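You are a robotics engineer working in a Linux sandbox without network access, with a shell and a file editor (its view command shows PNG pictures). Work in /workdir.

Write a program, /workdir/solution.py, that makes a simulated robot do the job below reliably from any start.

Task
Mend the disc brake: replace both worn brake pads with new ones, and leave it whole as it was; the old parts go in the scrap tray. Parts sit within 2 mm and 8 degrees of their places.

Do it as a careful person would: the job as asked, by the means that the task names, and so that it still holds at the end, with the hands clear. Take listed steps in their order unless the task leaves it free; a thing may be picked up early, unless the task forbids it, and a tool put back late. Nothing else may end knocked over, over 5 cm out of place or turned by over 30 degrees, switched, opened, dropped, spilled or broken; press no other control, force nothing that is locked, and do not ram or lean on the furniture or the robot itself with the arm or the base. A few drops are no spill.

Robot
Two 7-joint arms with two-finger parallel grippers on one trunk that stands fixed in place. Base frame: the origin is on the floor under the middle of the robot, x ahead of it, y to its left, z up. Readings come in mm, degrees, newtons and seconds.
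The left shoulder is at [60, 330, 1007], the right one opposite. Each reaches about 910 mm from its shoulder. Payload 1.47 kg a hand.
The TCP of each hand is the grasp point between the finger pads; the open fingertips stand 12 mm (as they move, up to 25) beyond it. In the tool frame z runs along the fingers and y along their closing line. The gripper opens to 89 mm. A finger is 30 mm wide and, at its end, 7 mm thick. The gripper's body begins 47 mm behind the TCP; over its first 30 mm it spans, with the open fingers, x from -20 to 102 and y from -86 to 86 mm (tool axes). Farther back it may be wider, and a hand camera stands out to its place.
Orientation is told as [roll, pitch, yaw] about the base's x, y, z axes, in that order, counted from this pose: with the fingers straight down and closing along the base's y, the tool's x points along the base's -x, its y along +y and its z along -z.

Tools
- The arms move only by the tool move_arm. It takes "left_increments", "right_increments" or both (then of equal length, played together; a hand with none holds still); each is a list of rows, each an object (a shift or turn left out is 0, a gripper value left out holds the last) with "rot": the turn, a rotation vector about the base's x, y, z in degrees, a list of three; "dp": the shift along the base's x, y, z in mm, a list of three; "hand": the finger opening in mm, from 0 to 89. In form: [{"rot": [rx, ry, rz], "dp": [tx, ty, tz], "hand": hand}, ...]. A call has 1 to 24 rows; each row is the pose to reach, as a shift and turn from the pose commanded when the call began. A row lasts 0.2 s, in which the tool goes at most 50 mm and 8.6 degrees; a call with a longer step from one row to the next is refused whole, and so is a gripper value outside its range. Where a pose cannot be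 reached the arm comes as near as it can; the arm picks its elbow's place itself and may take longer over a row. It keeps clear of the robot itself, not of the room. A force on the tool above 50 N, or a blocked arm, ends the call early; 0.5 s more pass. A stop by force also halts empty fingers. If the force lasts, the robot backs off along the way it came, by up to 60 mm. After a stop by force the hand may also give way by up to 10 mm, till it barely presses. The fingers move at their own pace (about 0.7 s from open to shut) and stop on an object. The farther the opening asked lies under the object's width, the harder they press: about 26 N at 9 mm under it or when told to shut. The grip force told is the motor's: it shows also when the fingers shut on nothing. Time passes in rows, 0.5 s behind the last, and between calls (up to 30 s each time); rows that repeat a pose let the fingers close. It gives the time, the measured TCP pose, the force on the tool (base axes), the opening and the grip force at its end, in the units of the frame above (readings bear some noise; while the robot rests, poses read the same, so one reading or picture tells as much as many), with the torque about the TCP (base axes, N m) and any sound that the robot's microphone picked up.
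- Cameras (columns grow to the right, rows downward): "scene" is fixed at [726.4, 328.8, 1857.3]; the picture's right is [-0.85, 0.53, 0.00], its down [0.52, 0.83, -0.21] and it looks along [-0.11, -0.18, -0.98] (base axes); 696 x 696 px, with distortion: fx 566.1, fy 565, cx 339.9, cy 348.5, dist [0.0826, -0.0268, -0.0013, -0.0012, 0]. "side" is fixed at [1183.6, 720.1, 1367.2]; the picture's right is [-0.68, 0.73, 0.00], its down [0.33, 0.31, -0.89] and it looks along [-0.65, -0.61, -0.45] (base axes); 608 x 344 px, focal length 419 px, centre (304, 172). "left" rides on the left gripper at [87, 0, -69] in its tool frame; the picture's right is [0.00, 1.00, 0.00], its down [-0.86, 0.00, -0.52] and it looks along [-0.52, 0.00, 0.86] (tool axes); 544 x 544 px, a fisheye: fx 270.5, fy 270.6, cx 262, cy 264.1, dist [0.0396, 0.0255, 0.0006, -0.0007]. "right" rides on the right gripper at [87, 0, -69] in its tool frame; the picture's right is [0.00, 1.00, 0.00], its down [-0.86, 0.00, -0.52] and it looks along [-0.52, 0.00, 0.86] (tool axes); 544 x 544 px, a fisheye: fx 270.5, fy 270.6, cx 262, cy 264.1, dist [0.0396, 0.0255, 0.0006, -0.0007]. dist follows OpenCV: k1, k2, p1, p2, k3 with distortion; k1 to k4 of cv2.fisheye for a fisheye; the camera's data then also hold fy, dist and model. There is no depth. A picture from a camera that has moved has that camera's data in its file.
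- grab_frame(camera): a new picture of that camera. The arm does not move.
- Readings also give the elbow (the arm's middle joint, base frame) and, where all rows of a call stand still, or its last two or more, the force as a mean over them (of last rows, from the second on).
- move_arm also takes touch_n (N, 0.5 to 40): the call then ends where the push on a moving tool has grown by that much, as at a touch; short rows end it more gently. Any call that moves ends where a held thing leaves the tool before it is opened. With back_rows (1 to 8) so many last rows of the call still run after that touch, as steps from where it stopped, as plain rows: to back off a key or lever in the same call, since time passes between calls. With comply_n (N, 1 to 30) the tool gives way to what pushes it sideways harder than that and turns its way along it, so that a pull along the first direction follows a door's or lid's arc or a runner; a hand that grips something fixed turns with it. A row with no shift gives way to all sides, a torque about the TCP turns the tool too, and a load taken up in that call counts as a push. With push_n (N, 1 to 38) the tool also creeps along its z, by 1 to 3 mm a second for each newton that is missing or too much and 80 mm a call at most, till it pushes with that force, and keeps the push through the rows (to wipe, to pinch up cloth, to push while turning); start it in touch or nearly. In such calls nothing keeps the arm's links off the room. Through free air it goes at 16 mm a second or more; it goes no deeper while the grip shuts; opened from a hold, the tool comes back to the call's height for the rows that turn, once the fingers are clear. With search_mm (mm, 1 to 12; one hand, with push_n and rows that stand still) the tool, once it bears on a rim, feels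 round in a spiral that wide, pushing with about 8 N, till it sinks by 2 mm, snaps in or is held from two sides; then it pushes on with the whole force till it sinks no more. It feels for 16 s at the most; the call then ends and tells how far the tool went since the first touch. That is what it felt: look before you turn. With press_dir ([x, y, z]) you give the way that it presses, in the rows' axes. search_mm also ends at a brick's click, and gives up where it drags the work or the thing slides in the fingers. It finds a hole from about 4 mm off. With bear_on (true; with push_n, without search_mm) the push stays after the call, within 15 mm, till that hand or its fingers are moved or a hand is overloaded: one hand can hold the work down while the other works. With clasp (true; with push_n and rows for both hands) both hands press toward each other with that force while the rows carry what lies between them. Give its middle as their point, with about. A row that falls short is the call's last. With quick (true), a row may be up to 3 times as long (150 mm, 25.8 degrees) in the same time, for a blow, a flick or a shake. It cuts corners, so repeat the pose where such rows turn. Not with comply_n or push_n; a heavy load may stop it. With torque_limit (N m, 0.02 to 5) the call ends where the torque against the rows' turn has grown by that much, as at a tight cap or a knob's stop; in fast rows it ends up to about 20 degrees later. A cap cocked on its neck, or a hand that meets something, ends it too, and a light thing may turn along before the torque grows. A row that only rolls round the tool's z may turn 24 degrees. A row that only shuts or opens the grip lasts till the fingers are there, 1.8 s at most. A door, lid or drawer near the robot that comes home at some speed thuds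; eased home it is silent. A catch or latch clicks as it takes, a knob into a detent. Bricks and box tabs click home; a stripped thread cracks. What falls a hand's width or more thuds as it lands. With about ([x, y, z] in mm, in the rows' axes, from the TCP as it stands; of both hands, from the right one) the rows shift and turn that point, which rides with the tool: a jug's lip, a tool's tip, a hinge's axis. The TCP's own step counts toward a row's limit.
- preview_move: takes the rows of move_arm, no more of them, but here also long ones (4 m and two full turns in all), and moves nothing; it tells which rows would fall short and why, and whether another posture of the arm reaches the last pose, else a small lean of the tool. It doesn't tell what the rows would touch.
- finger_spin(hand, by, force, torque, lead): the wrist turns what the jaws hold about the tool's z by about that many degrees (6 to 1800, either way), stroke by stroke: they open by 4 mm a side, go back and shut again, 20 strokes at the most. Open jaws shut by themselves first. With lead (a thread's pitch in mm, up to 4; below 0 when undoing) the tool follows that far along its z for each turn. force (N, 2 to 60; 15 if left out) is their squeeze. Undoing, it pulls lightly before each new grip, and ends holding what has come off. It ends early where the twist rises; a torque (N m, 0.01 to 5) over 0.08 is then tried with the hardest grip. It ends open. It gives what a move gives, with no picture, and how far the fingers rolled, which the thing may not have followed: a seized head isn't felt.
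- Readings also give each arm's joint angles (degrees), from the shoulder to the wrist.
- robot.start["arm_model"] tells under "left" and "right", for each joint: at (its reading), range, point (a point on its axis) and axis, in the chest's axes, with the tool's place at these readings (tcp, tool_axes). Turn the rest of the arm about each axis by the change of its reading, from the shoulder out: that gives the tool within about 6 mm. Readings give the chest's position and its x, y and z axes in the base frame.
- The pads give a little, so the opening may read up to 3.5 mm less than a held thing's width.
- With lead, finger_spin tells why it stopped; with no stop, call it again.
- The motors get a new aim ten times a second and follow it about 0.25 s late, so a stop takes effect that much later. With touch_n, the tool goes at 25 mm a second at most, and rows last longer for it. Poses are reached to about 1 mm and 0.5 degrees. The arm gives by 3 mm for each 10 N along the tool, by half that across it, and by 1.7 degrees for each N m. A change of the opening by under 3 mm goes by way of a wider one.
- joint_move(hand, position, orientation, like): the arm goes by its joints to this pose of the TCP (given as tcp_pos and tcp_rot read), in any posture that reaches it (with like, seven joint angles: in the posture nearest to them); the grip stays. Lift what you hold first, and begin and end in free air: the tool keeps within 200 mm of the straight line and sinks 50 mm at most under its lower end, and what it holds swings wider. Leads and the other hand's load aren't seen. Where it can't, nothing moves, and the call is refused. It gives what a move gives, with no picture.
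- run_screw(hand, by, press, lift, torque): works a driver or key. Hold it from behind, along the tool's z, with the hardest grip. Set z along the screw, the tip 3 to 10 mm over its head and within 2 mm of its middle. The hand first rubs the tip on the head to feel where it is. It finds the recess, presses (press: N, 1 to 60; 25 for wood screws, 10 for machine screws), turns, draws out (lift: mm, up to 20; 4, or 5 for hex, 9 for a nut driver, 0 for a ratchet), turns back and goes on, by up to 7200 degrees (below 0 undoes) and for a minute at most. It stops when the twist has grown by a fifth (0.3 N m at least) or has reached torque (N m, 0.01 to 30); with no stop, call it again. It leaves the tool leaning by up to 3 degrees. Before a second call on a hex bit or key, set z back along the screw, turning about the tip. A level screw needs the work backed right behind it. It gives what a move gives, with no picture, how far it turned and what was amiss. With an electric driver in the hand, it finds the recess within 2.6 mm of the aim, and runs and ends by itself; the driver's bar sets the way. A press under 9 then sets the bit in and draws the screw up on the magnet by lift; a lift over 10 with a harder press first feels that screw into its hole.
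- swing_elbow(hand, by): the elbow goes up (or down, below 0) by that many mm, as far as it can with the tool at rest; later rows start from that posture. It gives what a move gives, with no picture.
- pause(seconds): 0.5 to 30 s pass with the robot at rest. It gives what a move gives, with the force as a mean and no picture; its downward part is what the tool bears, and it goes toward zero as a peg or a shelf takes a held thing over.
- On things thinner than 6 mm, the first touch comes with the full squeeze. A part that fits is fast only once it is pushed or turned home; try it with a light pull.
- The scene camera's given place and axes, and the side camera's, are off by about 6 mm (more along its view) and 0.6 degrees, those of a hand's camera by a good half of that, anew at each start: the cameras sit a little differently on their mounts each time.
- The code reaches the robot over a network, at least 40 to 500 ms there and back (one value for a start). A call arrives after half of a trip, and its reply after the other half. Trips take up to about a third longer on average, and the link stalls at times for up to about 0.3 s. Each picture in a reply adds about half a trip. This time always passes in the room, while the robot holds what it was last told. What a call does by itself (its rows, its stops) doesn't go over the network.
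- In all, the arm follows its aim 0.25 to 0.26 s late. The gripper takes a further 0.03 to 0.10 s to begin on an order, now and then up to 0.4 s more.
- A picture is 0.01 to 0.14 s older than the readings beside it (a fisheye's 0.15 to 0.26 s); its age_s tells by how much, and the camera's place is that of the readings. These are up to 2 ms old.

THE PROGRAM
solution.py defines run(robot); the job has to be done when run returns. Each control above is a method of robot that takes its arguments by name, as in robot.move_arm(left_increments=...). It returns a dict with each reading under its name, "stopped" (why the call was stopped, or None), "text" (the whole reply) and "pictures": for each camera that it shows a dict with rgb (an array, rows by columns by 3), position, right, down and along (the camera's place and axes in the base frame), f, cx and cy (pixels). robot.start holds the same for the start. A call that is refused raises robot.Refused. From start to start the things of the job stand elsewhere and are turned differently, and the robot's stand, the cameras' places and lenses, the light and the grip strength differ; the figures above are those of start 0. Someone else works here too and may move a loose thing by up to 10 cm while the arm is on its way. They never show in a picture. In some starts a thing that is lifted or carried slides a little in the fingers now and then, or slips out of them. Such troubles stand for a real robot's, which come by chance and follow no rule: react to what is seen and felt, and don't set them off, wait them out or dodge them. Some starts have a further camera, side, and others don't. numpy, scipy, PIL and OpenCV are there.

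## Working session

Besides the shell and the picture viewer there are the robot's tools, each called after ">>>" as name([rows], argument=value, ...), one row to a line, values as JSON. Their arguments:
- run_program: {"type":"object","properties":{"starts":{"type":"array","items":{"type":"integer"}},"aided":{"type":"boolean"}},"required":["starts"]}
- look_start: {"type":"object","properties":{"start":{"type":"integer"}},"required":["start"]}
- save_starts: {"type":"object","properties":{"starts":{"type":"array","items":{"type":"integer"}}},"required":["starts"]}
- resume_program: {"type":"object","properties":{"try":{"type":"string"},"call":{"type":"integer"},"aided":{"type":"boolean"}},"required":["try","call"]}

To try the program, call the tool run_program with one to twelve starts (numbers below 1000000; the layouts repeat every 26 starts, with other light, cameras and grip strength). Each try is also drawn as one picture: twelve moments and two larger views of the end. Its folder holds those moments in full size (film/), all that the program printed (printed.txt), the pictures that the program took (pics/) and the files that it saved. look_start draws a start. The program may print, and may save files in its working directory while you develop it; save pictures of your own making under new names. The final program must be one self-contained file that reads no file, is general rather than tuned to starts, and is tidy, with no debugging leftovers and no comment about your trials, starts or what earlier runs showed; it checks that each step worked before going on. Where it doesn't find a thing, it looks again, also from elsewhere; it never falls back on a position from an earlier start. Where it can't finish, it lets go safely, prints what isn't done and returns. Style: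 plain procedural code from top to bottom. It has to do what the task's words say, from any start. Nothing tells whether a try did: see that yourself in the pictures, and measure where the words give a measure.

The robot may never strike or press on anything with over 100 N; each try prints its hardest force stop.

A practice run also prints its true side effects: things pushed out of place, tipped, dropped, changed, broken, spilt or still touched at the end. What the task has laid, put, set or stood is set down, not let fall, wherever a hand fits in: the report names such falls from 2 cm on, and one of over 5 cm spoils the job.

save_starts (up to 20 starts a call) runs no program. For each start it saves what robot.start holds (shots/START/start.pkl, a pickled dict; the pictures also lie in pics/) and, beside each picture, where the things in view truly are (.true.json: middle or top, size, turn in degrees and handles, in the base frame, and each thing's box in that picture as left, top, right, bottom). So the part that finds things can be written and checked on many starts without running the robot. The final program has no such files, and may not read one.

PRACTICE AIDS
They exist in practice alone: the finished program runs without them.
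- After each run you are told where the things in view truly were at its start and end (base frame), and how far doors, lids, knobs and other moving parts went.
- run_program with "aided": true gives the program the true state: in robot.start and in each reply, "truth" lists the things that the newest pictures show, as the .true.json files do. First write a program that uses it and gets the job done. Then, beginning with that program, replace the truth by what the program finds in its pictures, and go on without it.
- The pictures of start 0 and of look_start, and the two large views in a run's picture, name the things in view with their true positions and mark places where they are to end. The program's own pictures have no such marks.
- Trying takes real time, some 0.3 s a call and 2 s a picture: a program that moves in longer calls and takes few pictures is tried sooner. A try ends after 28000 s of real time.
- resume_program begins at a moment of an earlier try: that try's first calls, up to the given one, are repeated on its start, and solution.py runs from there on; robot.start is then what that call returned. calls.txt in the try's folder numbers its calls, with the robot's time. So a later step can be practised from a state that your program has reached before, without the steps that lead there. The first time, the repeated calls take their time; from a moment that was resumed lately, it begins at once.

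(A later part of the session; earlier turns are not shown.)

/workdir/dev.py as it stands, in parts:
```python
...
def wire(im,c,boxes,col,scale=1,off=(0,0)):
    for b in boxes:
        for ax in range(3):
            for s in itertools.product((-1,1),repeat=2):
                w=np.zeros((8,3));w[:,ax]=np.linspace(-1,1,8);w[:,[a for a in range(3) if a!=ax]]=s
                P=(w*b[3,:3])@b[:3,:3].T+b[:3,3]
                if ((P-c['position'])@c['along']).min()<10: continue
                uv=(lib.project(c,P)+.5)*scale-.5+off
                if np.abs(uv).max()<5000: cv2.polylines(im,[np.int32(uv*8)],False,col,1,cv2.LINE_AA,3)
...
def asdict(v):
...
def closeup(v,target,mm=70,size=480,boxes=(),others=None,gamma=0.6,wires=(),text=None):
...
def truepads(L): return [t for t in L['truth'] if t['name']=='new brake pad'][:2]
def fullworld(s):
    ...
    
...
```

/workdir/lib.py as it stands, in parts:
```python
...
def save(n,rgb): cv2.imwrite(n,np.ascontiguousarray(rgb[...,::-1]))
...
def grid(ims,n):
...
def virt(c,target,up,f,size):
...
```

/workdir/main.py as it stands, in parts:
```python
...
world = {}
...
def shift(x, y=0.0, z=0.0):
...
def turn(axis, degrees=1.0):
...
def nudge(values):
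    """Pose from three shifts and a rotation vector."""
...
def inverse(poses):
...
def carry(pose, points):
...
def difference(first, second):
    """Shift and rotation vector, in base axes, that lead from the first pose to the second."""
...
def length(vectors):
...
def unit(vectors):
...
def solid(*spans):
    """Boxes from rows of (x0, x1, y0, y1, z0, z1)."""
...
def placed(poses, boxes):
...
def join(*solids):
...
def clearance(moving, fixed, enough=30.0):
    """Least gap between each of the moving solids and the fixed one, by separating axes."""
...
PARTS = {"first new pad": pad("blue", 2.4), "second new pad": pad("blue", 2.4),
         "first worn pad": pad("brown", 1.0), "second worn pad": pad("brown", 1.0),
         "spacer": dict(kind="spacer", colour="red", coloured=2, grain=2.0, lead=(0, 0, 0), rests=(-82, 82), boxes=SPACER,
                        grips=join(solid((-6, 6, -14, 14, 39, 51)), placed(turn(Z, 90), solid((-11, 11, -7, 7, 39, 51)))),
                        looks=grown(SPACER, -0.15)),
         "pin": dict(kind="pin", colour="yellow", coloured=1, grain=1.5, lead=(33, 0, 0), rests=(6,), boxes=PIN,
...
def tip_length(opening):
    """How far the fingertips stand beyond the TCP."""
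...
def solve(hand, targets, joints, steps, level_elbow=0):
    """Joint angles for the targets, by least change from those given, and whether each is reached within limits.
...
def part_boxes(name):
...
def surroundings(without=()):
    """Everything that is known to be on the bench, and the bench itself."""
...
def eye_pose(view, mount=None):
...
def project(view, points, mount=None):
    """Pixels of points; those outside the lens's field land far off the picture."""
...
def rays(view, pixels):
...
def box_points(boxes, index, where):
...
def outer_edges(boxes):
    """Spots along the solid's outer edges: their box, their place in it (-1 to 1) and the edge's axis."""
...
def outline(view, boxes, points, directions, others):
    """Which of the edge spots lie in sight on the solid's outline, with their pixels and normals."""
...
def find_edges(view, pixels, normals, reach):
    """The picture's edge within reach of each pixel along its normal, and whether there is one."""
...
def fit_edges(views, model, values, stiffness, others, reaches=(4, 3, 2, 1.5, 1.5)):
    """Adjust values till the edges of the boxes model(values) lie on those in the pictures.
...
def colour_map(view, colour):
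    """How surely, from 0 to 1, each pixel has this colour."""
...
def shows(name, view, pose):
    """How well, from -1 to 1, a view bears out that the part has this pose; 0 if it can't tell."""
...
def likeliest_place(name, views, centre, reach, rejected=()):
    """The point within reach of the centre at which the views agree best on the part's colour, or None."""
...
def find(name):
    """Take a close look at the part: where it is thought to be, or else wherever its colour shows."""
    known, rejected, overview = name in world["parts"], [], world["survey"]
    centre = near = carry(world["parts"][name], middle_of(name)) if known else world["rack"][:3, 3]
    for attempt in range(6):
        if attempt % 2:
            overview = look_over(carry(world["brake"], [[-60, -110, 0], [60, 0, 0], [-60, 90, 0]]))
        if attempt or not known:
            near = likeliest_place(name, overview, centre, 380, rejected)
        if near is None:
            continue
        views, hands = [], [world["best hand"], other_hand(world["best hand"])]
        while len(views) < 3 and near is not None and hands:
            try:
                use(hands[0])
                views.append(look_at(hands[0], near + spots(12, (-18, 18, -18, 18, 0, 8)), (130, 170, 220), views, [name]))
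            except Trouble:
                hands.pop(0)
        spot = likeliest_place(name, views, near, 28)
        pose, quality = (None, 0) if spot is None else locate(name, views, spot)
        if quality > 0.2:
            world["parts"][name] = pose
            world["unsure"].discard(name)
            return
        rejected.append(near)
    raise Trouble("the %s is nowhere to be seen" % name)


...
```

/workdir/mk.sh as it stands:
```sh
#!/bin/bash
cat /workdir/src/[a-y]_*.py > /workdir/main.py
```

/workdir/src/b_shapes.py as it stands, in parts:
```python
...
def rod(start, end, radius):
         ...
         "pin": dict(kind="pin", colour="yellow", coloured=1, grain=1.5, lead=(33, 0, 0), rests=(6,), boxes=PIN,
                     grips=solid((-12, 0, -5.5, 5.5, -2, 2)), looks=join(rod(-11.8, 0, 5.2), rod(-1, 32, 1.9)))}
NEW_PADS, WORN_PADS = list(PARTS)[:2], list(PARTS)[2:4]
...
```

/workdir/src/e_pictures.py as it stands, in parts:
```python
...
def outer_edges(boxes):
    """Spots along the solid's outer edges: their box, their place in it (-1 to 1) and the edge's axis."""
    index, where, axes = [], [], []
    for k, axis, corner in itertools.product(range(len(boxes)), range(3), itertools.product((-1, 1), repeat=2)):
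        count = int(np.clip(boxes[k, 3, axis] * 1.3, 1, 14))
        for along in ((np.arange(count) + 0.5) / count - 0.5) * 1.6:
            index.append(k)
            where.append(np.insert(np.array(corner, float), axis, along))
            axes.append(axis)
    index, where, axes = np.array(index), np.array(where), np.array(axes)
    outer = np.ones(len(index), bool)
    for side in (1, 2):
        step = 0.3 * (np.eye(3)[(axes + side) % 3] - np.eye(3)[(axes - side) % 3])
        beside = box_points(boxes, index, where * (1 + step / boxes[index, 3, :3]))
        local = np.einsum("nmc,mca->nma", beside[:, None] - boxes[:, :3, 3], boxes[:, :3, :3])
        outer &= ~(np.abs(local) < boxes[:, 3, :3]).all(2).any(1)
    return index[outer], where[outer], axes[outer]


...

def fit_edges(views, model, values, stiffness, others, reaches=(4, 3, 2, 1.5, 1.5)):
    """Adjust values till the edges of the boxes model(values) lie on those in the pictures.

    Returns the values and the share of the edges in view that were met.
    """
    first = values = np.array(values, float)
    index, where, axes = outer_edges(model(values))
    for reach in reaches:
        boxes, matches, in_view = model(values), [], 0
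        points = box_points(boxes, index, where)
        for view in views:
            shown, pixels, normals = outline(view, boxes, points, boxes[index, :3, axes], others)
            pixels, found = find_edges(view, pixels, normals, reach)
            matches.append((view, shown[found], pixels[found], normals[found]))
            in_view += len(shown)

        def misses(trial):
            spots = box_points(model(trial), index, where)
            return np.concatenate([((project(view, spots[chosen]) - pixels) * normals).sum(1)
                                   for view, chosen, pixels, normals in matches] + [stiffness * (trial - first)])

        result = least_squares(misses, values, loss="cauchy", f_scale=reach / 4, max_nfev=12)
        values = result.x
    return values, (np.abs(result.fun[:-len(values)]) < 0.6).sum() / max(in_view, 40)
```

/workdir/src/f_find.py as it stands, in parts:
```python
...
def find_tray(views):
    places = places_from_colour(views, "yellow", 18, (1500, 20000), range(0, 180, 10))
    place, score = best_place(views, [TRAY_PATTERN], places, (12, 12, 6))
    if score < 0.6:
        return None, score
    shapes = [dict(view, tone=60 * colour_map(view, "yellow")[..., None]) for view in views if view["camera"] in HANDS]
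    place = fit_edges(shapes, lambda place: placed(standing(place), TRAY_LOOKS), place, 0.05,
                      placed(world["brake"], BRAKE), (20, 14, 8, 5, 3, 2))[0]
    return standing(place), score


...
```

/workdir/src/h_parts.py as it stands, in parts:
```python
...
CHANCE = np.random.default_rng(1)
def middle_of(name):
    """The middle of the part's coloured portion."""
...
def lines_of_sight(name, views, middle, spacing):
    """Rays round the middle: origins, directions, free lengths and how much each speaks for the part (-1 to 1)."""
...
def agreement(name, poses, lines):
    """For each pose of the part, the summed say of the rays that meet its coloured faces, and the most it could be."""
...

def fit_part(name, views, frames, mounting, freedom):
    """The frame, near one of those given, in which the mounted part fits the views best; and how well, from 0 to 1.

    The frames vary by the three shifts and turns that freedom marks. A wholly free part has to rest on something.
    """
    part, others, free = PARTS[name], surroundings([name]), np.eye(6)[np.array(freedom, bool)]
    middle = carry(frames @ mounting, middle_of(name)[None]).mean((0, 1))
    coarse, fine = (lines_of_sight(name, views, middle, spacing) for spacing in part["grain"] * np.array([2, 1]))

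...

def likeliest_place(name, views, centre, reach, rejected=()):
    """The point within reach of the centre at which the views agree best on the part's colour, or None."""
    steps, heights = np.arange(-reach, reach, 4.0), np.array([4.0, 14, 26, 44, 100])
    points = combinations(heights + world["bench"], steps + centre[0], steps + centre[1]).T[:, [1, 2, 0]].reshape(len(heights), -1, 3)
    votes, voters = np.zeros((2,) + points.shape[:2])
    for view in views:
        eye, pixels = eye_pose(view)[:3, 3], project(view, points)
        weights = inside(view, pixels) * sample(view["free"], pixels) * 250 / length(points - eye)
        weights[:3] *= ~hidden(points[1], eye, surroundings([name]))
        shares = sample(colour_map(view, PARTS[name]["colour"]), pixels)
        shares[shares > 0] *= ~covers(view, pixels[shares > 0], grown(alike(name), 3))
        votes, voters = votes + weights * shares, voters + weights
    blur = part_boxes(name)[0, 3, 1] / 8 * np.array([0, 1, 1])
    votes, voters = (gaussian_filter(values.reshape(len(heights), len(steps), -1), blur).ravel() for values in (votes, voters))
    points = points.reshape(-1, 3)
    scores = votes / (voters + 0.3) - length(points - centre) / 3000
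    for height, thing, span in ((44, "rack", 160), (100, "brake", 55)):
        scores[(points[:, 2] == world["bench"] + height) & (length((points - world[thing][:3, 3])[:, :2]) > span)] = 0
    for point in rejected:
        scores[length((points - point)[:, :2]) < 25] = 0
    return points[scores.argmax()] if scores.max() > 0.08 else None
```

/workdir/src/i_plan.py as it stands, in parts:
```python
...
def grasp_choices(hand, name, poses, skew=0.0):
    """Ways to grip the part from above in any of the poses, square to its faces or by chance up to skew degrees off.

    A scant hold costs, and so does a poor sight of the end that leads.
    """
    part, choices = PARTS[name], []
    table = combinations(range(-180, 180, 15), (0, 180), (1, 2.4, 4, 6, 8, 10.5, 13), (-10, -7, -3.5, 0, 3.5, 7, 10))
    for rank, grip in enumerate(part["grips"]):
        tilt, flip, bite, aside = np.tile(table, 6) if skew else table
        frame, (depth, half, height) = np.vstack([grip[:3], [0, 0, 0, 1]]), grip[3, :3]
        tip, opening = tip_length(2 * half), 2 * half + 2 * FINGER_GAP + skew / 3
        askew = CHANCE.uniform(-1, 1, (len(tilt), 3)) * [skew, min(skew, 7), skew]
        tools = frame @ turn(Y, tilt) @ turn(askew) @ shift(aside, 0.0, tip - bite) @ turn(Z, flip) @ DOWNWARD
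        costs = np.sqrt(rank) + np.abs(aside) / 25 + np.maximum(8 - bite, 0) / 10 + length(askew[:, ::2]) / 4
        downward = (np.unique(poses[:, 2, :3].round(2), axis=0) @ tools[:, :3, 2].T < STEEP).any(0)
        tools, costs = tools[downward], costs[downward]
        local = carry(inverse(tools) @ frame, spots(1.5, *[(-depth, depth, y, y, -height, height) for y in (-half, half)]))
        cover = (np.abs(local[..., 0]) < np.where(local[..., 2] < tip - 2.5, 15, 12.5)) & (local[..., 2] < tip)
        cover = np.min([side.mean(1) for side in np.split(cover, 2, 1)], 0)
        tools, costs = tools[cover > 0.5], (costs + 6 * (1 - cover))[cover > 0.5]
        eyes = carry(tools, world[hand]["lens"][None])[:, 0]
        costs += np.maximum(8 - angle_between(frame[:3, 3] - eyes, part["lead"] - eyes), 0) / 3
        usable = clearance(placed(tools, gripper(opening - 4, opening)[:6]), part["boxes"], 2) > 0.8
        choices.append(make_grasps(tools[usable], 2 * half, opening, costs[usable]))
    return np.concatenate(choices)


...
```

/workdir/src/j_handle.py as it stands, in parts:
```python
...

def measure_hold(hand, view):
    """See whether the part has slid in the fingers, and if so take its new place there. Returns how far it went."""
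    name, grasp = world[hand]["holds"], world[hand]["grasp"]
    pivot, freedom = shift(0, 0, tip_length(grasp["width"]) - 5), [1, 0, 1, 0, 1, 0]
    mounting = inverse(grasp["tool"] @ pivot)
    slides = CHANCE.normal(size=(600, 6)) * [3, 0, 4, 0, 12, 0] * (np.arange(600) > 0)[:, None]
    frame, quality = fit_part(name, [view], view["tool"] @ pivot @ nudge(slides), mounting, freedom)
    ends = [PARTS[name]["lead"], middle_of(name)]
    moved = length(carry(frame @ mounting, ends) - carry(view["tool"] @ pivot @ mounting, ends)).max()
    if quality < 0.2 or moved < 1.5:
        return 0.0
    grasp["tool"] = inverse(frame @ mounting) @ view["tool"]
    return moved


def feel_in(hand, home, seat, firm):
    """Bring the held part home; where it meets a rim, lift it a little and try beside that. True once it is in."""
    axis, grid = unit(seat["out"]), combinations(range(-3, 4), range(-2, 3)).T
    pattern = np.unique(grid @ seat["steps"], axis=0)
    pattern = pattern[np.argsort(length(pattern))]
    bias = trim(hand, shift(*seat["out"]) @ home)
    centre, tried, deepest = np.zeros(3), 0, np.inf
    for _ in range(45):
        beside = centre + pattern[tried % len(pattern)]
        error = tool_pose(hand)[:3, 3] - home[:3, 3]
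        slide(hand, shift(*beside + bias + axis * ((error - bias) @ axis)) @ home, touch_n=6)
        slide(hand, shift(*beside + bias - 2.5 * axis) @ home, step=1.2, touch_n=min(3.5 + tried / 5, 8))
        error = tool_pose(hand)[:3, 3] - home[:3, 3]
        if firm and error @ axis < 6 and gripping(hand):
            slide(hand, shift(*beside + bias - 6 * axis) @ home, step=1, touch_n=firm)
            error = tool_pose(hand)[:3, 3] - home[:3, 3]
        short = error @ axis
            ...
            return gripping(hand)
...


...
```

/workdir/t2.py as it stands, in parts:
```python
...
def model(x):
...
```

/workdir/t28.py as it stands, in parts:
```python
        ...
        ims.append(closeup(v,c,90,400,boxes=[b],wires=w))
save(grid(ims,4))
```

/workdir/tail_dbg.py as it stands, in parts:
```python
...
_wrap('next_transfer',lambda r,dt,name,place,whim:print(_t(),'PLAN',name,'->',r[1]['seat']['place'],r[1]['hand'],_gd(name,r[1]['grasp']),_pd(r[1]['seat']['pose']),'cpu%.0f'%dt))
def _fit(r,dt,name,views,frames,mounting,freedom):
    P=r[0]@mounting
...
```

View /workdir/v/a.png

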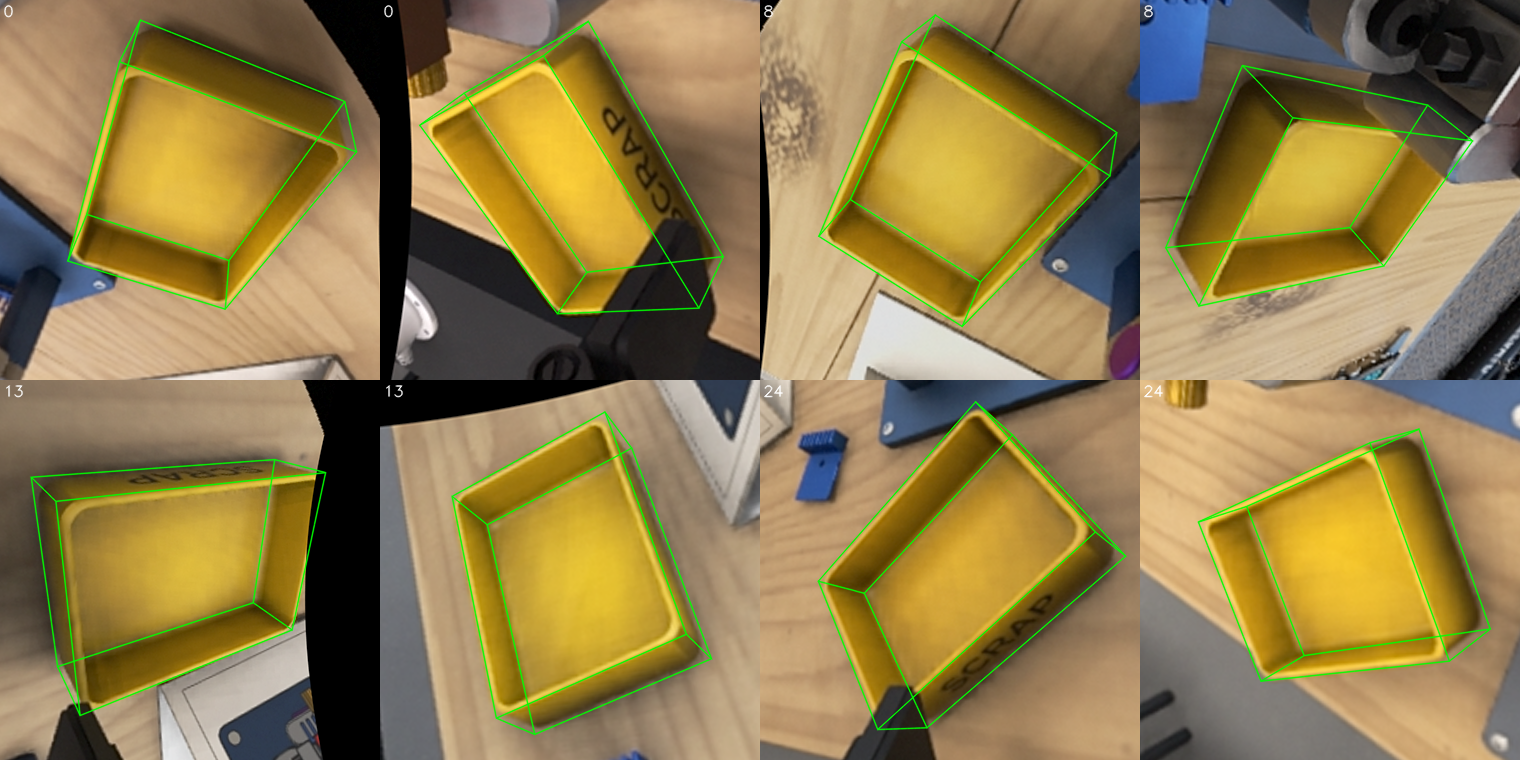

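```bash
cd /workdir; sed -i "s#^save(grid#save('v/a.png',grid#" t28.py; python3 t28.py 017_start6 2 3 4 5 >/dev/null
```

```text
(no output)
```

View /workdir/v/a.png

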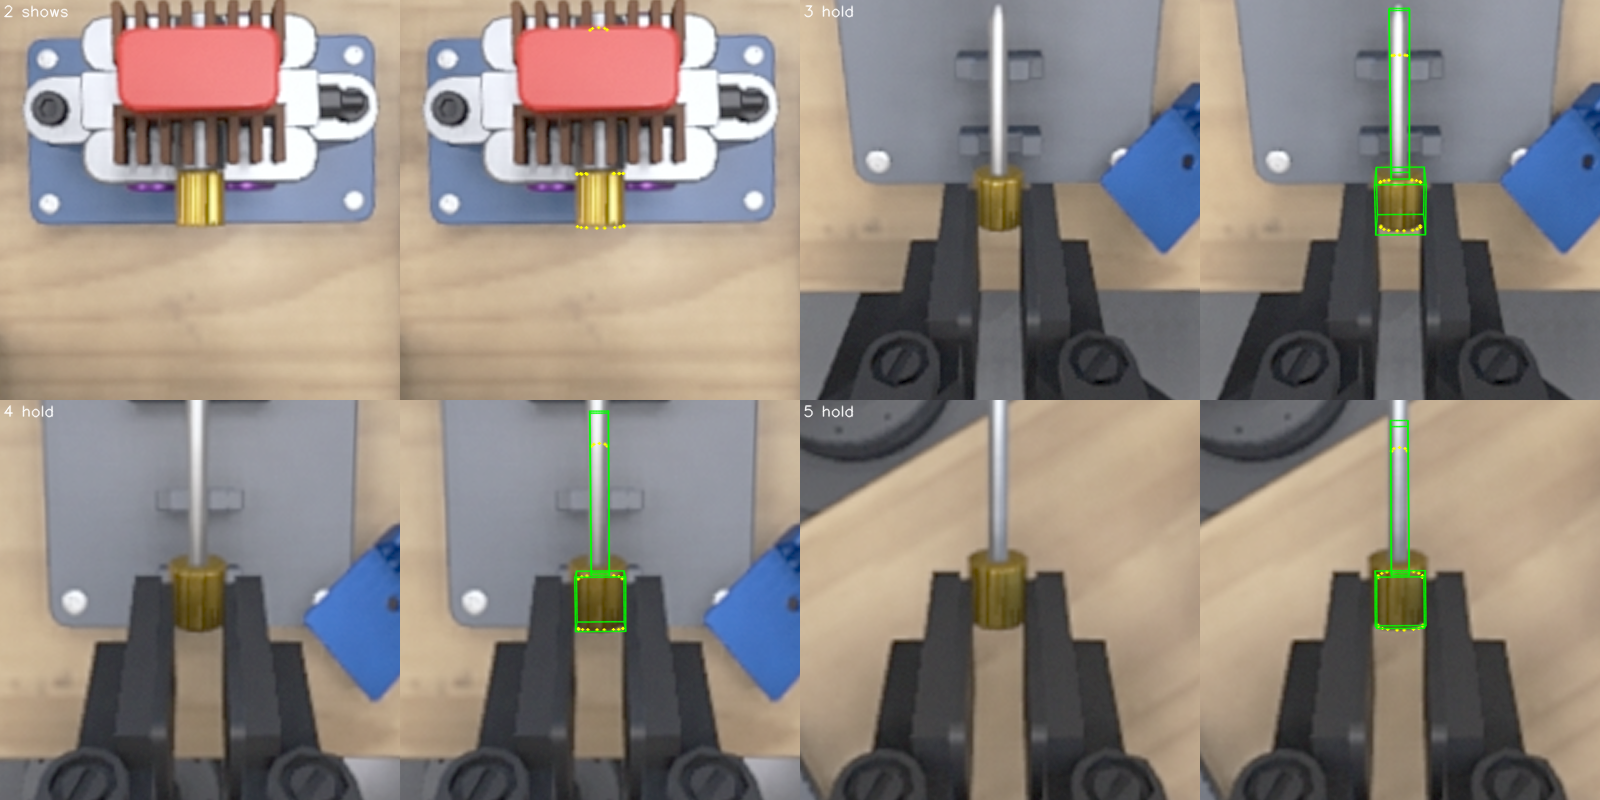

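```bash
cd /workdir; python3 - <<'E'
import re
p='src/e_pictures.py';s=open(p).read()
s=s.replace("""    for side in (1, 2):
        step = 0.3 * (np.eye(3)[(axes + side) % 3] - np.eye(3)[(axes - side) % 3])
""","""    for side in (1, 2):
        step = 0.3 * np.eye(3)[(axes + side) % 3] - 0.2 * np.eye(3)[(axes - side) % 3]
""")
open(p,'w').write(s)
E
./mk.sh; cat >> dev.py <<'E'

def develop(v):
    v=dict(v);v.update(tone=16*np.sqrt(v['rgb'].astype(np.float32)),log=np.log(cv2.GaussianBlur(v['rgb'].astype(np.float32),(0,0),0.7)+8));return v
def entry(run,i):
    L=pickle.load(open(glob.glob(f'/workdir/runs/{run}/log.pkl')[0],'rb'));e=L['log'][i]
    M.world.clear();M.world.update(e['world']);M.world['survey']=[develop(v) for v in L['survey']]
    e['views']=[develop(v) for v in e['views']];return e
E
cat > t29.py <<'E'
from dev import *
e=entry('017_start6',3);v=e['views'][0];h=v['camera'];P0=v['tool']@M.inverse(M.world[h]['grasp']['tool'])
b=M.placed(P0,M.PARTS['pin']['looks'])
c=M.carry(P0,[10,0,0])
ims=[closeup(v,c,60,700),closeup(v,c,60,700,boxes=[b])]
save('v/a.png',grid(ims,2))
E
python3 t29.py
```

```text
(no output)
```

View /workdir/v/a.png

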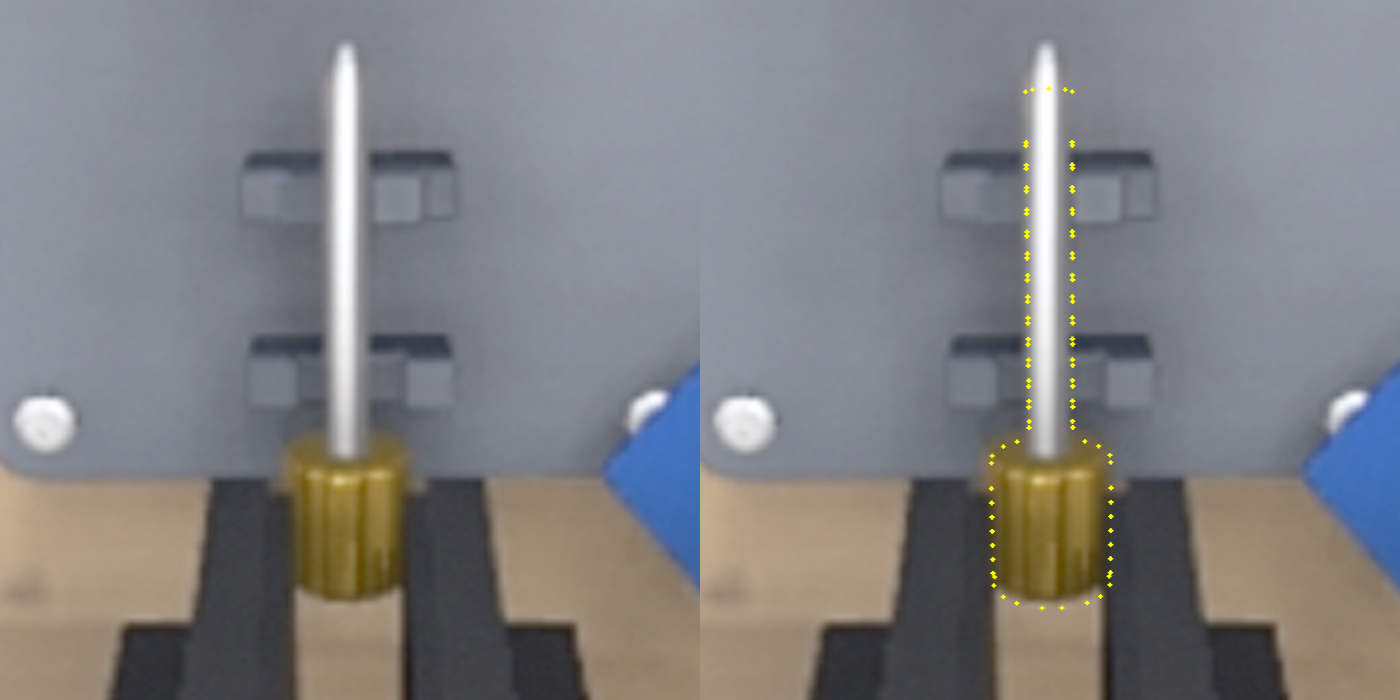

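```bash
cd /workdir; python3 - <<'E'
p='src/h_parts.py';s=open(p).read()
a=s.index('def fit_part');b=s.index('def likeliest_place')
s=s[:a]+'''def fit_part(name, views, frames, mounting, freedom, doubt):
    """The frame, near one of those given, in which the mounted part fits the views best; and how well, from 0 to 1.

    The frames vary by the three shifts and turns that freedom marks; doubt tells, in mm, how far poses are from likely ones.
    """
    part, others, free = PARTS[name], surroundings([name]), np.eye(6)[np.array(freedom, bool)]
    middle = carry(frames @ mounting, middle_of(name)[None]).mean((0, 1))
    coarse, fine = (lines_of_sight(name, views, middle, spacing) for spacing in part["grain"] * np.array([2, 1]))

    def jostle(*shape):
        return CHANCE.normal(size=shape + (6,)) * [1, 1, 1, 3, 3, 3] * freedom

    def polish(frame):
        values, share = fit_edges(views, lambda values: placed(frame @ nudge(values @ free) @ mounting, part["looks"]),
                                  np.zeros(len(free)), free @ np.repeat([0.3, 0.1], 3), others)
        frame = frame @ nudge(values @ free)
        total, most = agreement(name, frame[None] @ mounting, fine)[:, 0]
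        return frame, share * max(total, 0) / max(most, 100) / (1 + 0.1 * doubt(frame[None] @ mounting)[0])

    found, scores = [polish(frames[0])], agreement(name, frames @ mounting, coarse)[0]
    for keep, spread, lines in ((80, 3, coarse), (60, 3, coarse), (40, 2, coarse), (30, 1.5, coarse),
                                (16, 1, fine), (10, 0.7, fine), (8, 0.5, fine), (6, 0.3, fine)):
        steps = jostle(keep, 24) * spread * (np.arange(24) > 0)[:, None]
        trials = (frames[np.argsort(-scores)[:keep], None] @ nudge(steps)).reshape(-1, 4, 4)
        scores = (agreement(name, trials @ mounting, lines)[0] / (1 + 0.02 / spread * doubt(trials @ mounting))).reshape(keep, 24)
        frames, scores = trials[24 * np.arange(keep) + scores.argmax(1)], scores.max(1)
    if name == "pin" and all(freedom):
        frames = join(frames, shift(*frames[scores.argmax(), :3, 3]) @ turn(Z, range(0, 360, 10)) @ turn(Y, 5))
    found += [polish(frame) for frame in frames]
    for _ in range(6):
        found.append(polish(max(found, key=lambda entry: entry[1])[0] @ nudge(jostle())))
    world['dbg']=np.array([f[1] for f in found])
    return max(found, key=lambda entry: entry[1])


def locate(name, views, near):
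    """The pose of a part that rests on something close to a point, and how well, from 0 to 1, it fits the views."""
    def unrest(poses):
        return np.maximum(np.abs(clearance(placed(poses, part_boxes(name)), others)) - 0.7, 0)

    others, centring = surroundings([name]), shift(*-middle_of(name))
    frames = shift(*(near + CHANCE.normal(0, 3, (5000, 3))).T)
    frames[:, :3, :3] = Rotation.from_quat(CHANCE.normal(size=(5000, 4))).as_matrix()
    if name in world["parts"] and length(carry(world["parts"][name], middle_of(name)) - near) < 20:
        frames[0] = world["parts"][name] @ inverse(centring)
    frame, quality = fit_part(name, views, frames, centring, [1] * 6, unrest)
    if name == "pin":
        frame = frame @ turn(X, np.degrees(np.arctan2(-frame[2, 1], frame[2, 2])))
    return frame @ centring, quality


'''+s[b:]
open(p,'w').write(s)
p='src/j_handle.py';s=open(p).read()
a=s.index('def measure_hold');b=s.index('def feel_in')
s=s[:a]+'''def measure_hold(hand, view):
    """See whether the part has slid in the fingers, and if so take its new place there. Returns how far it went.

    The camera tells little about shifts along its own line of sight, so these alone don't count.
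    """
    def shifts(poses):
        return carry(poses, ends) - expected

    name, grasp = world[hand]["holds"], world[hand]["grasp"]
    pivot, freedom = shift(0, 0, tip_length(grasp["width"]) - 5), [1, 0, 1, 0, 1, 0]
    mounting, ends = inverse(grasp["tool"] @ pivot), np.array([PARTS[name]["lead"], PARTS[name]["grips"][0, :3, 3]])
    expected = carry(view["tool"] @ pivot @ mounting, ends)
    slides = CHANCE.normal(size=(600, 6)) * [3, 0, 4, 0, 12, 0] * (np.arange(600) > 0)[:, None]
    frame, quality = fit_part(name, [view], view["tool"] @ pivot @ nudge(slides), mounting, freedom,
                              lambda poses: length(shifts(poses)).mean(1) / 2)
    moved = shifts(frame @ mounting)
    if quality < 0.2 or length(np.cross(moved, unit(expected - eye_pose(view)[:3, 3]))).max() < 1.2:
        return 0.0
    grasp["tool"] = inverse(frame @ mounting) @ view["tool"]
    return length(moved).max()


'''+s[b:]
open(p,'w').write(s)
p='src/b_shapes.py';s=open(p).read()
s=s.replace("grips=solid((-12, 0, -5.5, 5.5, -2, 2)), looks=join(rod(-11.8, 0, 5.2), rod(-1, 32, 1.9)))}","grips=solid((-12, 0, -5.5, 5.5, -2.4, 2.4)),\n                     looks=join(rod(-11.3, 0, 5.1), rod(-1, 31, 1.6), rod(30, 35, 0.8)))}")
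open(p,'w').write(s)
p='src/i_plan.py';s=open(p).read()
s=s.replace("(costs + 6 * (1 - cover))","(costs + 9 * (1 - cover))")
open(p,'w').write(s)
p='tail_dbg.py';s=open(p).read()
s=s.replace("def _fit(r,dt,name,views,frames,mounting,freedom):","def _fit(r,dt,name,views,frames,mounting,freedom,doubt):")
open(p,'w').write(s)
E
./mk.sh; cat > t30.py <<'E'
from dev import *
import sys
run=sys.argv[1]
for i in map(int,sys.argv[2:]):
    e=entry(run,i);v=e['views'][0];h=v['camera'];g=M.world[h]['grasp']['tool'].copy()
    f=M.fit_part;R=[]
    def ff(*a):
        r=f(*a);R.append((r,a));return r
    M.fit_part=ff
    m=M.measure_hold(h,v);M.fit_part=f
    r,a=R[0];d=M.difference(np.eye(4),M.inverse(a[2][0])@r[0])
    print(i,e['name'],'moved',round(m,2),d[0][[0,2]],round(d[1][1],1),'q',round(r[1],2),M.world['dbg'])
E
python3 t30.py 017_start6 3
```

```text
3 pin moved 8.63 [0.14 1.37] -8.6 q 0.22 [0.22 0.19 0.19 0.19 0.19 0.19 0.19 0.2  0.2  0.19 0.19 0.18 0.2 ]
```

```bash
cd /workdir; cat > t29.py <<'E'
from dev import *
e=entry('017_start6',3);v=e['views'][0];h=v['camera'];P0=v['tool']@M.inverse(M.world[h]['grasp']['tool'])
b=M.placed(P0,M.PARTS['pin']['looks'])
c=M.carry(P0,[10,0,0])
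def edges(v,b,reach,c,mm,size):
    im=closeup(v,c,mm,size,boxes=[b])
    cc=asdict(v);d=np.linalg.norm(cc['position']-c);w=lib.virt(cc,c,-cc['down'],size*d/mm,(size,size))
    i,wh,ax=M.outer_edges(b);P=M.box_points(b,i,wh);sh,px,nm=M.outline(v,b,P,b[i,:3,ax],M.join())
    q,f=M.find_edges(v,px,nm,reach)
    for u in lib.project(w,cc['position']+100*M.rays(v,q[f])): cv2.circle(im,(int(u[0]),int(u[1])),2,(255,0,0),-1)
    return im
ims=[edges(v,b,2,c,60,700)]
v2=dict(v);v2['rgb']=np.uint8(np.stack([M.colour_map(v,'yellow')*255,v['free']*100,v['free']*100],-1))
ims.append(closeup(v2,c,60,700,boxes=[b],gamma=1))
print(M.shows('pin',v,P0))
save('v/a.png',grid(ims,2))
E
python3 t29.py
```

```text
0.4827965720735415
```

View /workdir/v/a.png

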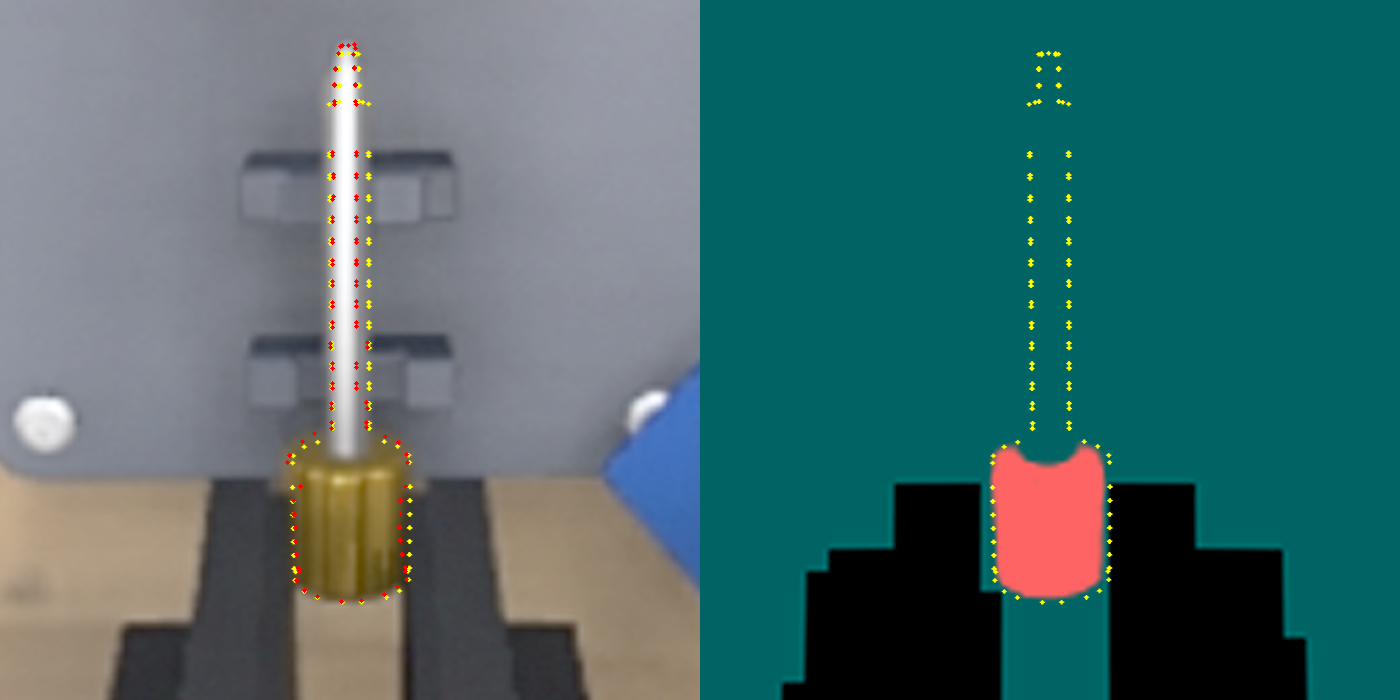

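```bash
cd /workdir; python3 - <<'E'
p='src/e_pictures.py';s=open(p).read()
a=s.index('def fit_edges')
s=s[:a]+'''def fit_edges(views, model, values, stiffness, others, reaches=(4, 3, 2, 1.5, 1.5)):
    """Adjust values, each held back by its stiffness, till the edges of the boxes model(values) lie on those in the pictures.

    Returns the values and the share of the edges in view that were met.
    """
    first = values = np.array(values, float)
    index, where, axes = outer_edges(model(values))
    for reach in reaches:
        boxes, errors, rates, in_view = model(values), [], [], 0
        points = box_points(boxes, index, where)
        varied = np.array([box_points(model(values + step), index, where) for step in 0.1 * np.eye(len(values))])
        for view in views:
            shown, pixels, normals = outline(view, boxes, points, boxes[index, :3, axes], others)
            edges, found = find_edges(view, pixels, normals, reach)
            errors.append(((pixels - edges) * normals).sum(1)[found])
            rates.append(((project(view, varied[:, shown]) - pixels) * normals).sum(2)[:, found] / 0.1)
            in_view += len(shown)
        errors, rates, change = np.concatenate(errors), np.hstack(rates), np.zeros(len(values))
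        for _ in range(10):
            weighted = rates / (1 + (4 * (errors + change @ rates) / reach) ** 2)
            change = -np.linalg.solve(weighted @ rates.T + np.diag(stiffness), weighted @ errors + stiffness * (values - first))
        values = values + change
    return values, (np.abs(errors + change @ rates) < 0.6).sum() / max(in_view, 40)
'''
open(p,'w').write(s)
p='src/h_parts.py';s=open(p).read()
s=s.replace("free @ np.repeat([0.3, 0.1], 3), others)","free @ np.repeat([1.0, 0.25], 3), others)")
open(p,'w').write(s)
p='src/f_find.py';s=open(p).read()
s=s.replace("place, 0.05,\n","place, np.full(3, 0.003),\n")
open(p,'w').write(s)
E
./mk.sh; python3 t30.py 017_start6 3; cat t26.py; ls t1*.py t2*.py | xargs grep -l "p0.pkl\|p%d.pkl\|p{" ; cat t22.py
```

```text
3 pin moved 0.0 [ 0.91 -1.02] -4.9 q 0.31 [0.27 0.26 0.26 0.25 0.31 0.26 0.27 0.3  0.3  0.26 0.27 0.31 0.22]
from dev import *
import sys
for s in map(int,sys.argv[1:]):
    L=fullworld(s);W=M.world;B=M.inverse(W['brake']);V=L['start']+L['over']
    pass
    t,st=M.find_tray(V);t2,st2=M.find_tray(V+L['cal']);old=W['tray'];truefurniture(L);T=M.inverse(W['tray'])
    f=lambda t:'None' if t is None else '(%.1f,%.1f,%.1f)'%(*(T@t)[:2,3],wrap(yawof(T@t),180))
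    g=lambda b:'None' if b is None else '(%.0f,%.0f)'%tuple((B@b)[:2,3])
    print(s,'tray',f(t),f(t2),'%.2f'%st2,flush=True,end=' | ')
t10.py
from dev import *
import sys
ims=[]
for a in sys.argv[1:]:
    s,i=map(int,a.split('.'));L=fullworld(s);W=M.world;name=M.NEW_PADS[i]
    c=M.carry(W['parts'][name],[2,0,21])
    k=min((0,1),key=lambda k:np.linalg.norm(np.array(truepads(L)[k]['centre'])-c))
    vs=L['pad%d'%k]; v=max(vs,key=lambda v:M.unit(v['given'][:3,3]-c)[2])
    ims.append(closeup(v,c,130,300,gamma=0.7,text=a))
save('v/a.png',grid(ims,5))
```

```bash
cd /workdir; cat t10.py; export OMP_NUM_THREADS=1; (python3 t26.py $(seq 0 12) > o0 2>&1 &) ; python3 t26.py $(seq 13 25) > o1 2>&1; sleep 3; cat o0 o1
```

```text
from dev import *
import sys,pickle
R={**pickle.load(open('p0.pkl','rb')),**pickle.load(open('p1.pkl','rb'))}
ims=[]
for k in sys.argv[1:]:
    s,i=map(int,k.split('.')); L=logof(s); P=R[s,i]
    for v in L['pad%d'%i]: ims.append(closeup(v,M.carry(P,M.middle_of('new pad 1')),mm=62,size=400,boxes=[M.placed(P,M.PARTS['new pad 1']['looks'])],others=M.surroundings(),text=k))
save('v/a.png',grid(ims,3))
0 tray (-0.1,0.0,-0.4) (0.0,0.4,-0.6) 1.25 | 1 tray (-1.5,-0.2,-0.2) (-1.9,-0.4,-0.0) 1.32 | 2 tray (0.4,2.4,1.6) (-1.9,1.6,0.5) 1.24 | 3 tray (3.0,-1.4,-0.3) (0.8,-1.9,-1.4) 1.26 | 4 tray (0.4,0.9,1.3) (0.1,1.3,0.8) 1.22 | 5 tray (-0.3,0.9,0.3) (-0.0,0.6,0.5) 1.13 | 6 tray (-0.6,-0.6,-2.2) (-1.6,-1.0,0.4) 1.21 | 7 tray (-1.8,-0.3,-0.5) (-2.0,-0.3,0.3) 1.43 | 8 tray (-0.3,1.0,-0.9) (0.8,0.1,-1.1) 0.93 | 9 tray (-0.5,-1.4,0.8) (-1.4,-1.0,1.2) 1.26 | 10 tray (-0.2,-1.0,-0.0) (-1.2,-0.6,0.4) 1.31 | 11 tray (0.2,0.1,-2.0) (-0.1,1.0,-0.4) 1.21 | 12 tray (0.5,0.1,0.9) (0.7,-0.2,0.1) 1.24 | 13 tray (-1.2,-0.8,-0.8) (-1.8,-1.3,1.1) 1.25 | 14 tray (0.4,-0.4,-2.5) (-1.5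,-0.0,1.9) 1.16 | 15 tray (-1.6,-1.7,0.3) (-1.8,-1.8,0.8) 1.16 | 16 tray (-0.7,0.1,0.3) (-1.5,0.1,0.4) 1.24 | 17 tray (-1.1,0.2,-1.0) (-1.6,-0.3,1.1) 1.24 | 18 tray (-0.0,-0.5,0.8) (-0.9,-0.7,0.6) 1.42 | 19 tray (1.1,-1.5,1.6) (-0.8,-1.4,1.5) 1.18 | 20 tray (-0.6,-0.8,-0.2) (-1.3,-1.1,0.4) 1.16 | 21 tray (0.3,0.0,-0.7) (-0.0,0.5,0.1) 1.31 | 22 tray (-2.4,-1.0,0.6) (-1.8,-0.1,0.0) 1.17 | 23 tray (-1.3,-1.9,1.9) (-1.9,-0.8,-1.2) 1.20 | 24 tray (-0.3,0.4,-0.2) (-0.1,0.1,0.1) 1.14 | 25 tray (-1.0,0.2,0.1) (-1.4,-0.0,0.5) 1.35 | 
```

```bash
cd /workdir; cat > t31.py <<'E'
from dev import *
import sys,time
for s in map(int,sys.argv[1:]):
    L=fullworld(s);W=M.world;old={n:W['parts'].pop(n) for n in M.NEW_PADS}
    for i,n in enumerate(M.NEW_PADS):
        c=M.carry(old[n],M.middle_of(n));k=min((0,1),key=lambda k:np.linalg.norm(np.array(truepads(L)[k]['centre'])-c))
        vs=L['pad%d'%k];t=time.time()
        spot=M.likeliest_place(n,vs,c,28);P,q=M.locate(n,vs,spot);W['parts'][n]=P
        o,r=M.difference(old[n]@M.shift(0,0,21),P@M.shift(0,0,21))
        print('%d.%d d%.1f r%.1f q%.2f t%.0f'%(s,i,M.length(o),M.length(r),q,time.time()-t),end=' | ',flush=True)
E
export OMP_NUM_THREADS=1; (python3 t31.py $(seq 0 12) > o0 2>&1 &) ; python3 t31.py $(seq 13 25) > o1 2>&1; sleep 8; cat o0 o1
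```

```text
0.0 d0.0 r0.2 q0.60 t2 | 0.1 d0.1 r0.3 q0.78 t1 | 1.0 d0.0 r0.3 q0.70 t1 | 1.1 d0.0 r0.2 q0.75 t2 | 2.0 d0.1 r0.7 q0.64 t1 | 2.1 d0.1 r0.7 q0.58 t2 | 3.0 d0.1 r0.6 q0.57 t1 | 3.1 d0.1 r1.0 q0.62 t2 | 4.0 d0.0 r0.1 q0.69 t1 | 4.1 d20.3 r177.8 q0.11 t1 | 5.0 d0.0 r0.1 q0.69 t1 | 5.1 d0.1 r0.7 q0.62 t2 | 6.0 d0.1 r0.9 q0.67 t1 | 6.1 d0.0 r0.1 q0.59 t1 | 7.0 d0.0 r0.3 q0.74 t2 | 7.1 d0.0 r0.3 q0.67 t2 | 8.0 d0.1 r0.6 q0.66 t1 | 8.1 d0.0 r0.1 q0.71 t1 | 9.0 d0.0 r0.1 q0.78 t1 | 9.1 d0.0 r0.2 q0.77 t1 | 10.0 d0.1 r0.6 q0.61 t2 | 10.1 d0.0 r0.5 q0.73 t1 | 11.0 d0.0 r0.8 q0.79 t2 | 11.1 d0.1 r0.7 q0.78 t2 | 12.0 d0.0 r0.1 q0.70 t1 | 12.1 d0.0 r0.2 q0.70 t1 | 13.0 d0.0 r0.1 q0.77 t1 | 13.1 d0.0 r0.2 q0.67 t2 | 14.0 d0.2 r1.3 q0.60 t2 | 14.1 d0.0 r0.2 q0.59 t2 | 15.0 d0.1 r0.7 q0.70 t1 | 15.1 d0.1 r0.8 q0.60 t1 | 16.0 d0.0 r0.3 q0.63 t2 | 16.1 d0.1 r0.6 q0.54 t2 | 17.0 d0.0 r0.5 q0.73 t1 | 17.1 d0.2 r2.1 q0.69 t2 | 18.0 d0.3 r1.2 q0.30 t2 | 18.1 d0.1 r1.2 q0.58 t1 | 19.0 d0.1 r0.3 q0.76 t1 | 19.1 d0.0 r0.0 q0.74 t1 | 20.0 d0.1 r0.4 q0.71 t2 | 20.1 d0.0 r0.5 q0.66 t1 | 21.0 d0.1 r2.5 q0.63 t1 | 21.1 d0.2 r1.4 q0.73 t1 | 22.0 d0.0 r0.4 q0.68 t1 | 22.1 d0.0 r0.2 q0.67 t1 | 23.0 d0.0 r0.6 q0.72 t2 | 23.1 d0.0 r0.6 q0.66 t2 | 24.0 d0.0 r0.4 q0.62 t1 | 24.1 d0.0 r0.5 q0.52 t1 | 25.0 d0.0 r0.2 q0.65 t2 | 25.1 d0.1 r0.3 q0.57 t2 | 
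```

```bash
cd /workdir; python3 - <<'E'
p='src/j_handle.py';s=open(p).read()
s=s.replace("""        spot = likeliest_place(name, views, near, 28)
        pose, quality = (None, 0) if spot is None else locate(name, views, spot)
        if quality > 0.2:
""","""        spot, fits = likeliest_place(name, views, near, 28), [(None, 0)]
        while spot is not None and len(fits) < 5 and fits[-1][1] < 0.5:
            fits.append(locate(name, views, spot))
        pose, quality = max(fits, key=lambda fit: fit[1])
        if quality > 0.2:
""")
open(p,'w').write(s)
E
cat > dbg.sh <<'E'
#!/bin/bash
cd /workdir; ./mk.sh; cat main.py tail_dbg.py > solution.py; python3 -c "import solution"
E
chmod +x dbg.sh; ./dbg.sh
```

```text
(no output)
```

>>> run_program(starts=[6])

```text
start 6: the program ran to its end; ended at 341 s after 197 calls; force stops 0; side effects: none; picture: runs/018_start6/film.png
truly, at the start (base frame, mm): pad spacer middle [550.0, 10.0, 920.0], turned -90.0 degrees; new brake pad middle [400.0, -171.0, 833.0], turned 40.0 degrees; new brake pad middle [612.0, -136.0, 827.0], turned 74.0 degrees; pad pin middle [544.0, 10.0, 915.0], turned -90.0 degrees; worn brake pad middle [560.0, 10.0, 911.0], turned -90.0 degrees; worn brake pad middle [540.0, 10.0, 911.0], turned 90.0 degrees; scrap top [435.0, 145.0, 824.0], turned -90.0 degrees; scrap tray middle [435.0, 145.0, 835.0], turned -90.0 degrees; leaflet middle [626.0, 304.0, 953.0], turned -89.0 degrees
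truly, at the end (base frame, mm): pad spacer middle [555.0, -117.0, 854.0], turned -90.0 degrees; new brake pad middle [400.0, -171.0, 833.0], turned 40.0 degrees; new brake pad middle [612.0, -136.0, 827.0], turned 74.0 degrees; pad pin middle [429.0, -115.0, 842.0], turned -90.0 degrees; worn brake pad middle [560.0, 10.0, 911.0], turned -90.0 degrees; worn brake pad middle [540.0, 10.0, 911.0], turned 90.0 degrees; scrap top [435.0, 145.0, 824.0], turned -90.0 degrees
truly, parts that move: spray bottle trigger turns from 0 (shut) to 20 (open) degrees: -0 at the start, -0 to -0 on the way, -0 at the end; sliding jaw slides from 0 (shut) to 125 (open) mm: 0 at the start, 0 to 0 on the way, 0 at the end
 0.94
 191.4    slide [ -0.64  -1.11 140.19] err [ 0.13 -0.53  0.58] F [0.4 0.5 0.1] w 28.1 28.3 {'opening': 16.0, 'rest': 1.0} 
 198.8   hold spacer [ 2.78 -2.42] rot-1.7 lead [ 1.43 -0.01  2.41] q0.44 q0 0.38 cpu0
 208.3    slide [   3.48 -124.21   88.69] err [ 0.7   0.62 17.7 ] F [ 0.1 -0.3 -0.5] w 28.1 28.3 {'step': 1.2, 'touch_n': 3.5} stopped in row 12 (right hand): the force on the tool change
 215.1    slide [   3.88 -126.41   74.39] err [ 1.23 -1.08  3.4 ] F [ 0.5 -0.4  0.2] w 28.1 27.9 {'step': 1.2, 'touch_n': 3.7} stopped in row 18 (right hand): the force on the tool change
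 216.5    slide [   3.88 -126.41   74.39] err [0. 0. 0.] F [-0.5  0.  -0.5] w 34.7 0.0 {'opening': 35.0, 'rest': 1.0} 
 230.8   locate spacer [   5.19 -126.46    7.26] x[-1.   -0.02  0.02] z[0.02 0.01 1.  ] q0.46 cpu2
 230.8   locate spacer [   5.25 -126.47    7.24] x[-1.   -0.02  0.01] z[0.01 0.01 1.  ] q0.47 cpu2
 230.8   locate spacer [   5.41 -126.8     7.26] x[ 1.    0.02 -0.01] z[0.01 0.01 1.  ] q0.47 cpu2
 230.8   locate spacer [   5.01 -126.11    7.24] x[-1.   -0.02  0.02] z[ 0.02 -0.    1.  ] q0.46 cpu2
 230.8 PLAN first worn pad -> tray right g0 th15f b10 a-7 [-116.84  177.72    4.62] x[-0.02  0.5   0.87] z[ 0.03 -0.86  0.5 ] cpu1
 239.8    slide [ -28.95 -172.69  115.69] err [ 0.19  0.36 -0.37] F [-0.4  0.6 -0.9] w 41.0 0.1 {'opening': 41.0, 'rest': 1.0} 
 243.5   shows first worn pad -0.55
Setback: the first worn pad is no longer where it was
 256.0   locate first worn pad [ 5.53 -0.05 70.28] x[1.   0.   0.01] z[-0.01  0.01  1.  ] q0.13 cpu2
 256.0   locate first worn pad [ 5.58  0.03 70.15] x[1.   0.   0.02] z[-0.02  0.    1.  ] q0.12 cpu2
 256.0   locate first worn pad [ 5.67  0.25 69.84] x[1.   0.01 0.02] z[-0.02 -0.01  1.  ] q0.12 cpu2
 256.0   locate first worn pad [ 5.48 -0.04 70.24] x[1.   0.   0.01] z[-0.01  0.    1.  ] q0.12 cpu2
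 330.5   locate first worn pad [-94.28 162.81  40.19] x[ 0.99 -0.15 -0.05] z[ 0.06  0.64 -0.76] q0.00 cpu2
 330.5   locate first worn pad [-85.25 192.25  15.78] x[-0.86 -0.5  -0.11] z[ 0.15 -0.45  0.88] q0.00 cpu2
 330.5   locate first worn pad [-79.47 172.05  24.79] x[1.   0.01 0.  ] z[ 0.    0.08 -1.  ] q0.00 cpu1
 330.5   locate first worn pad [-72.55 167.81  11.95] x[ 0.27 -0.06  0.96] z[-0.9   0.34  0.27] q0.00 cpu2
Gave up: the first worn pad is nowhere to be seen
Not done: first worn pad to the tray, second worn pad to the tray, first new pad to the brake, second new pad to the brake, spacer to the brake, pin to the brake
```

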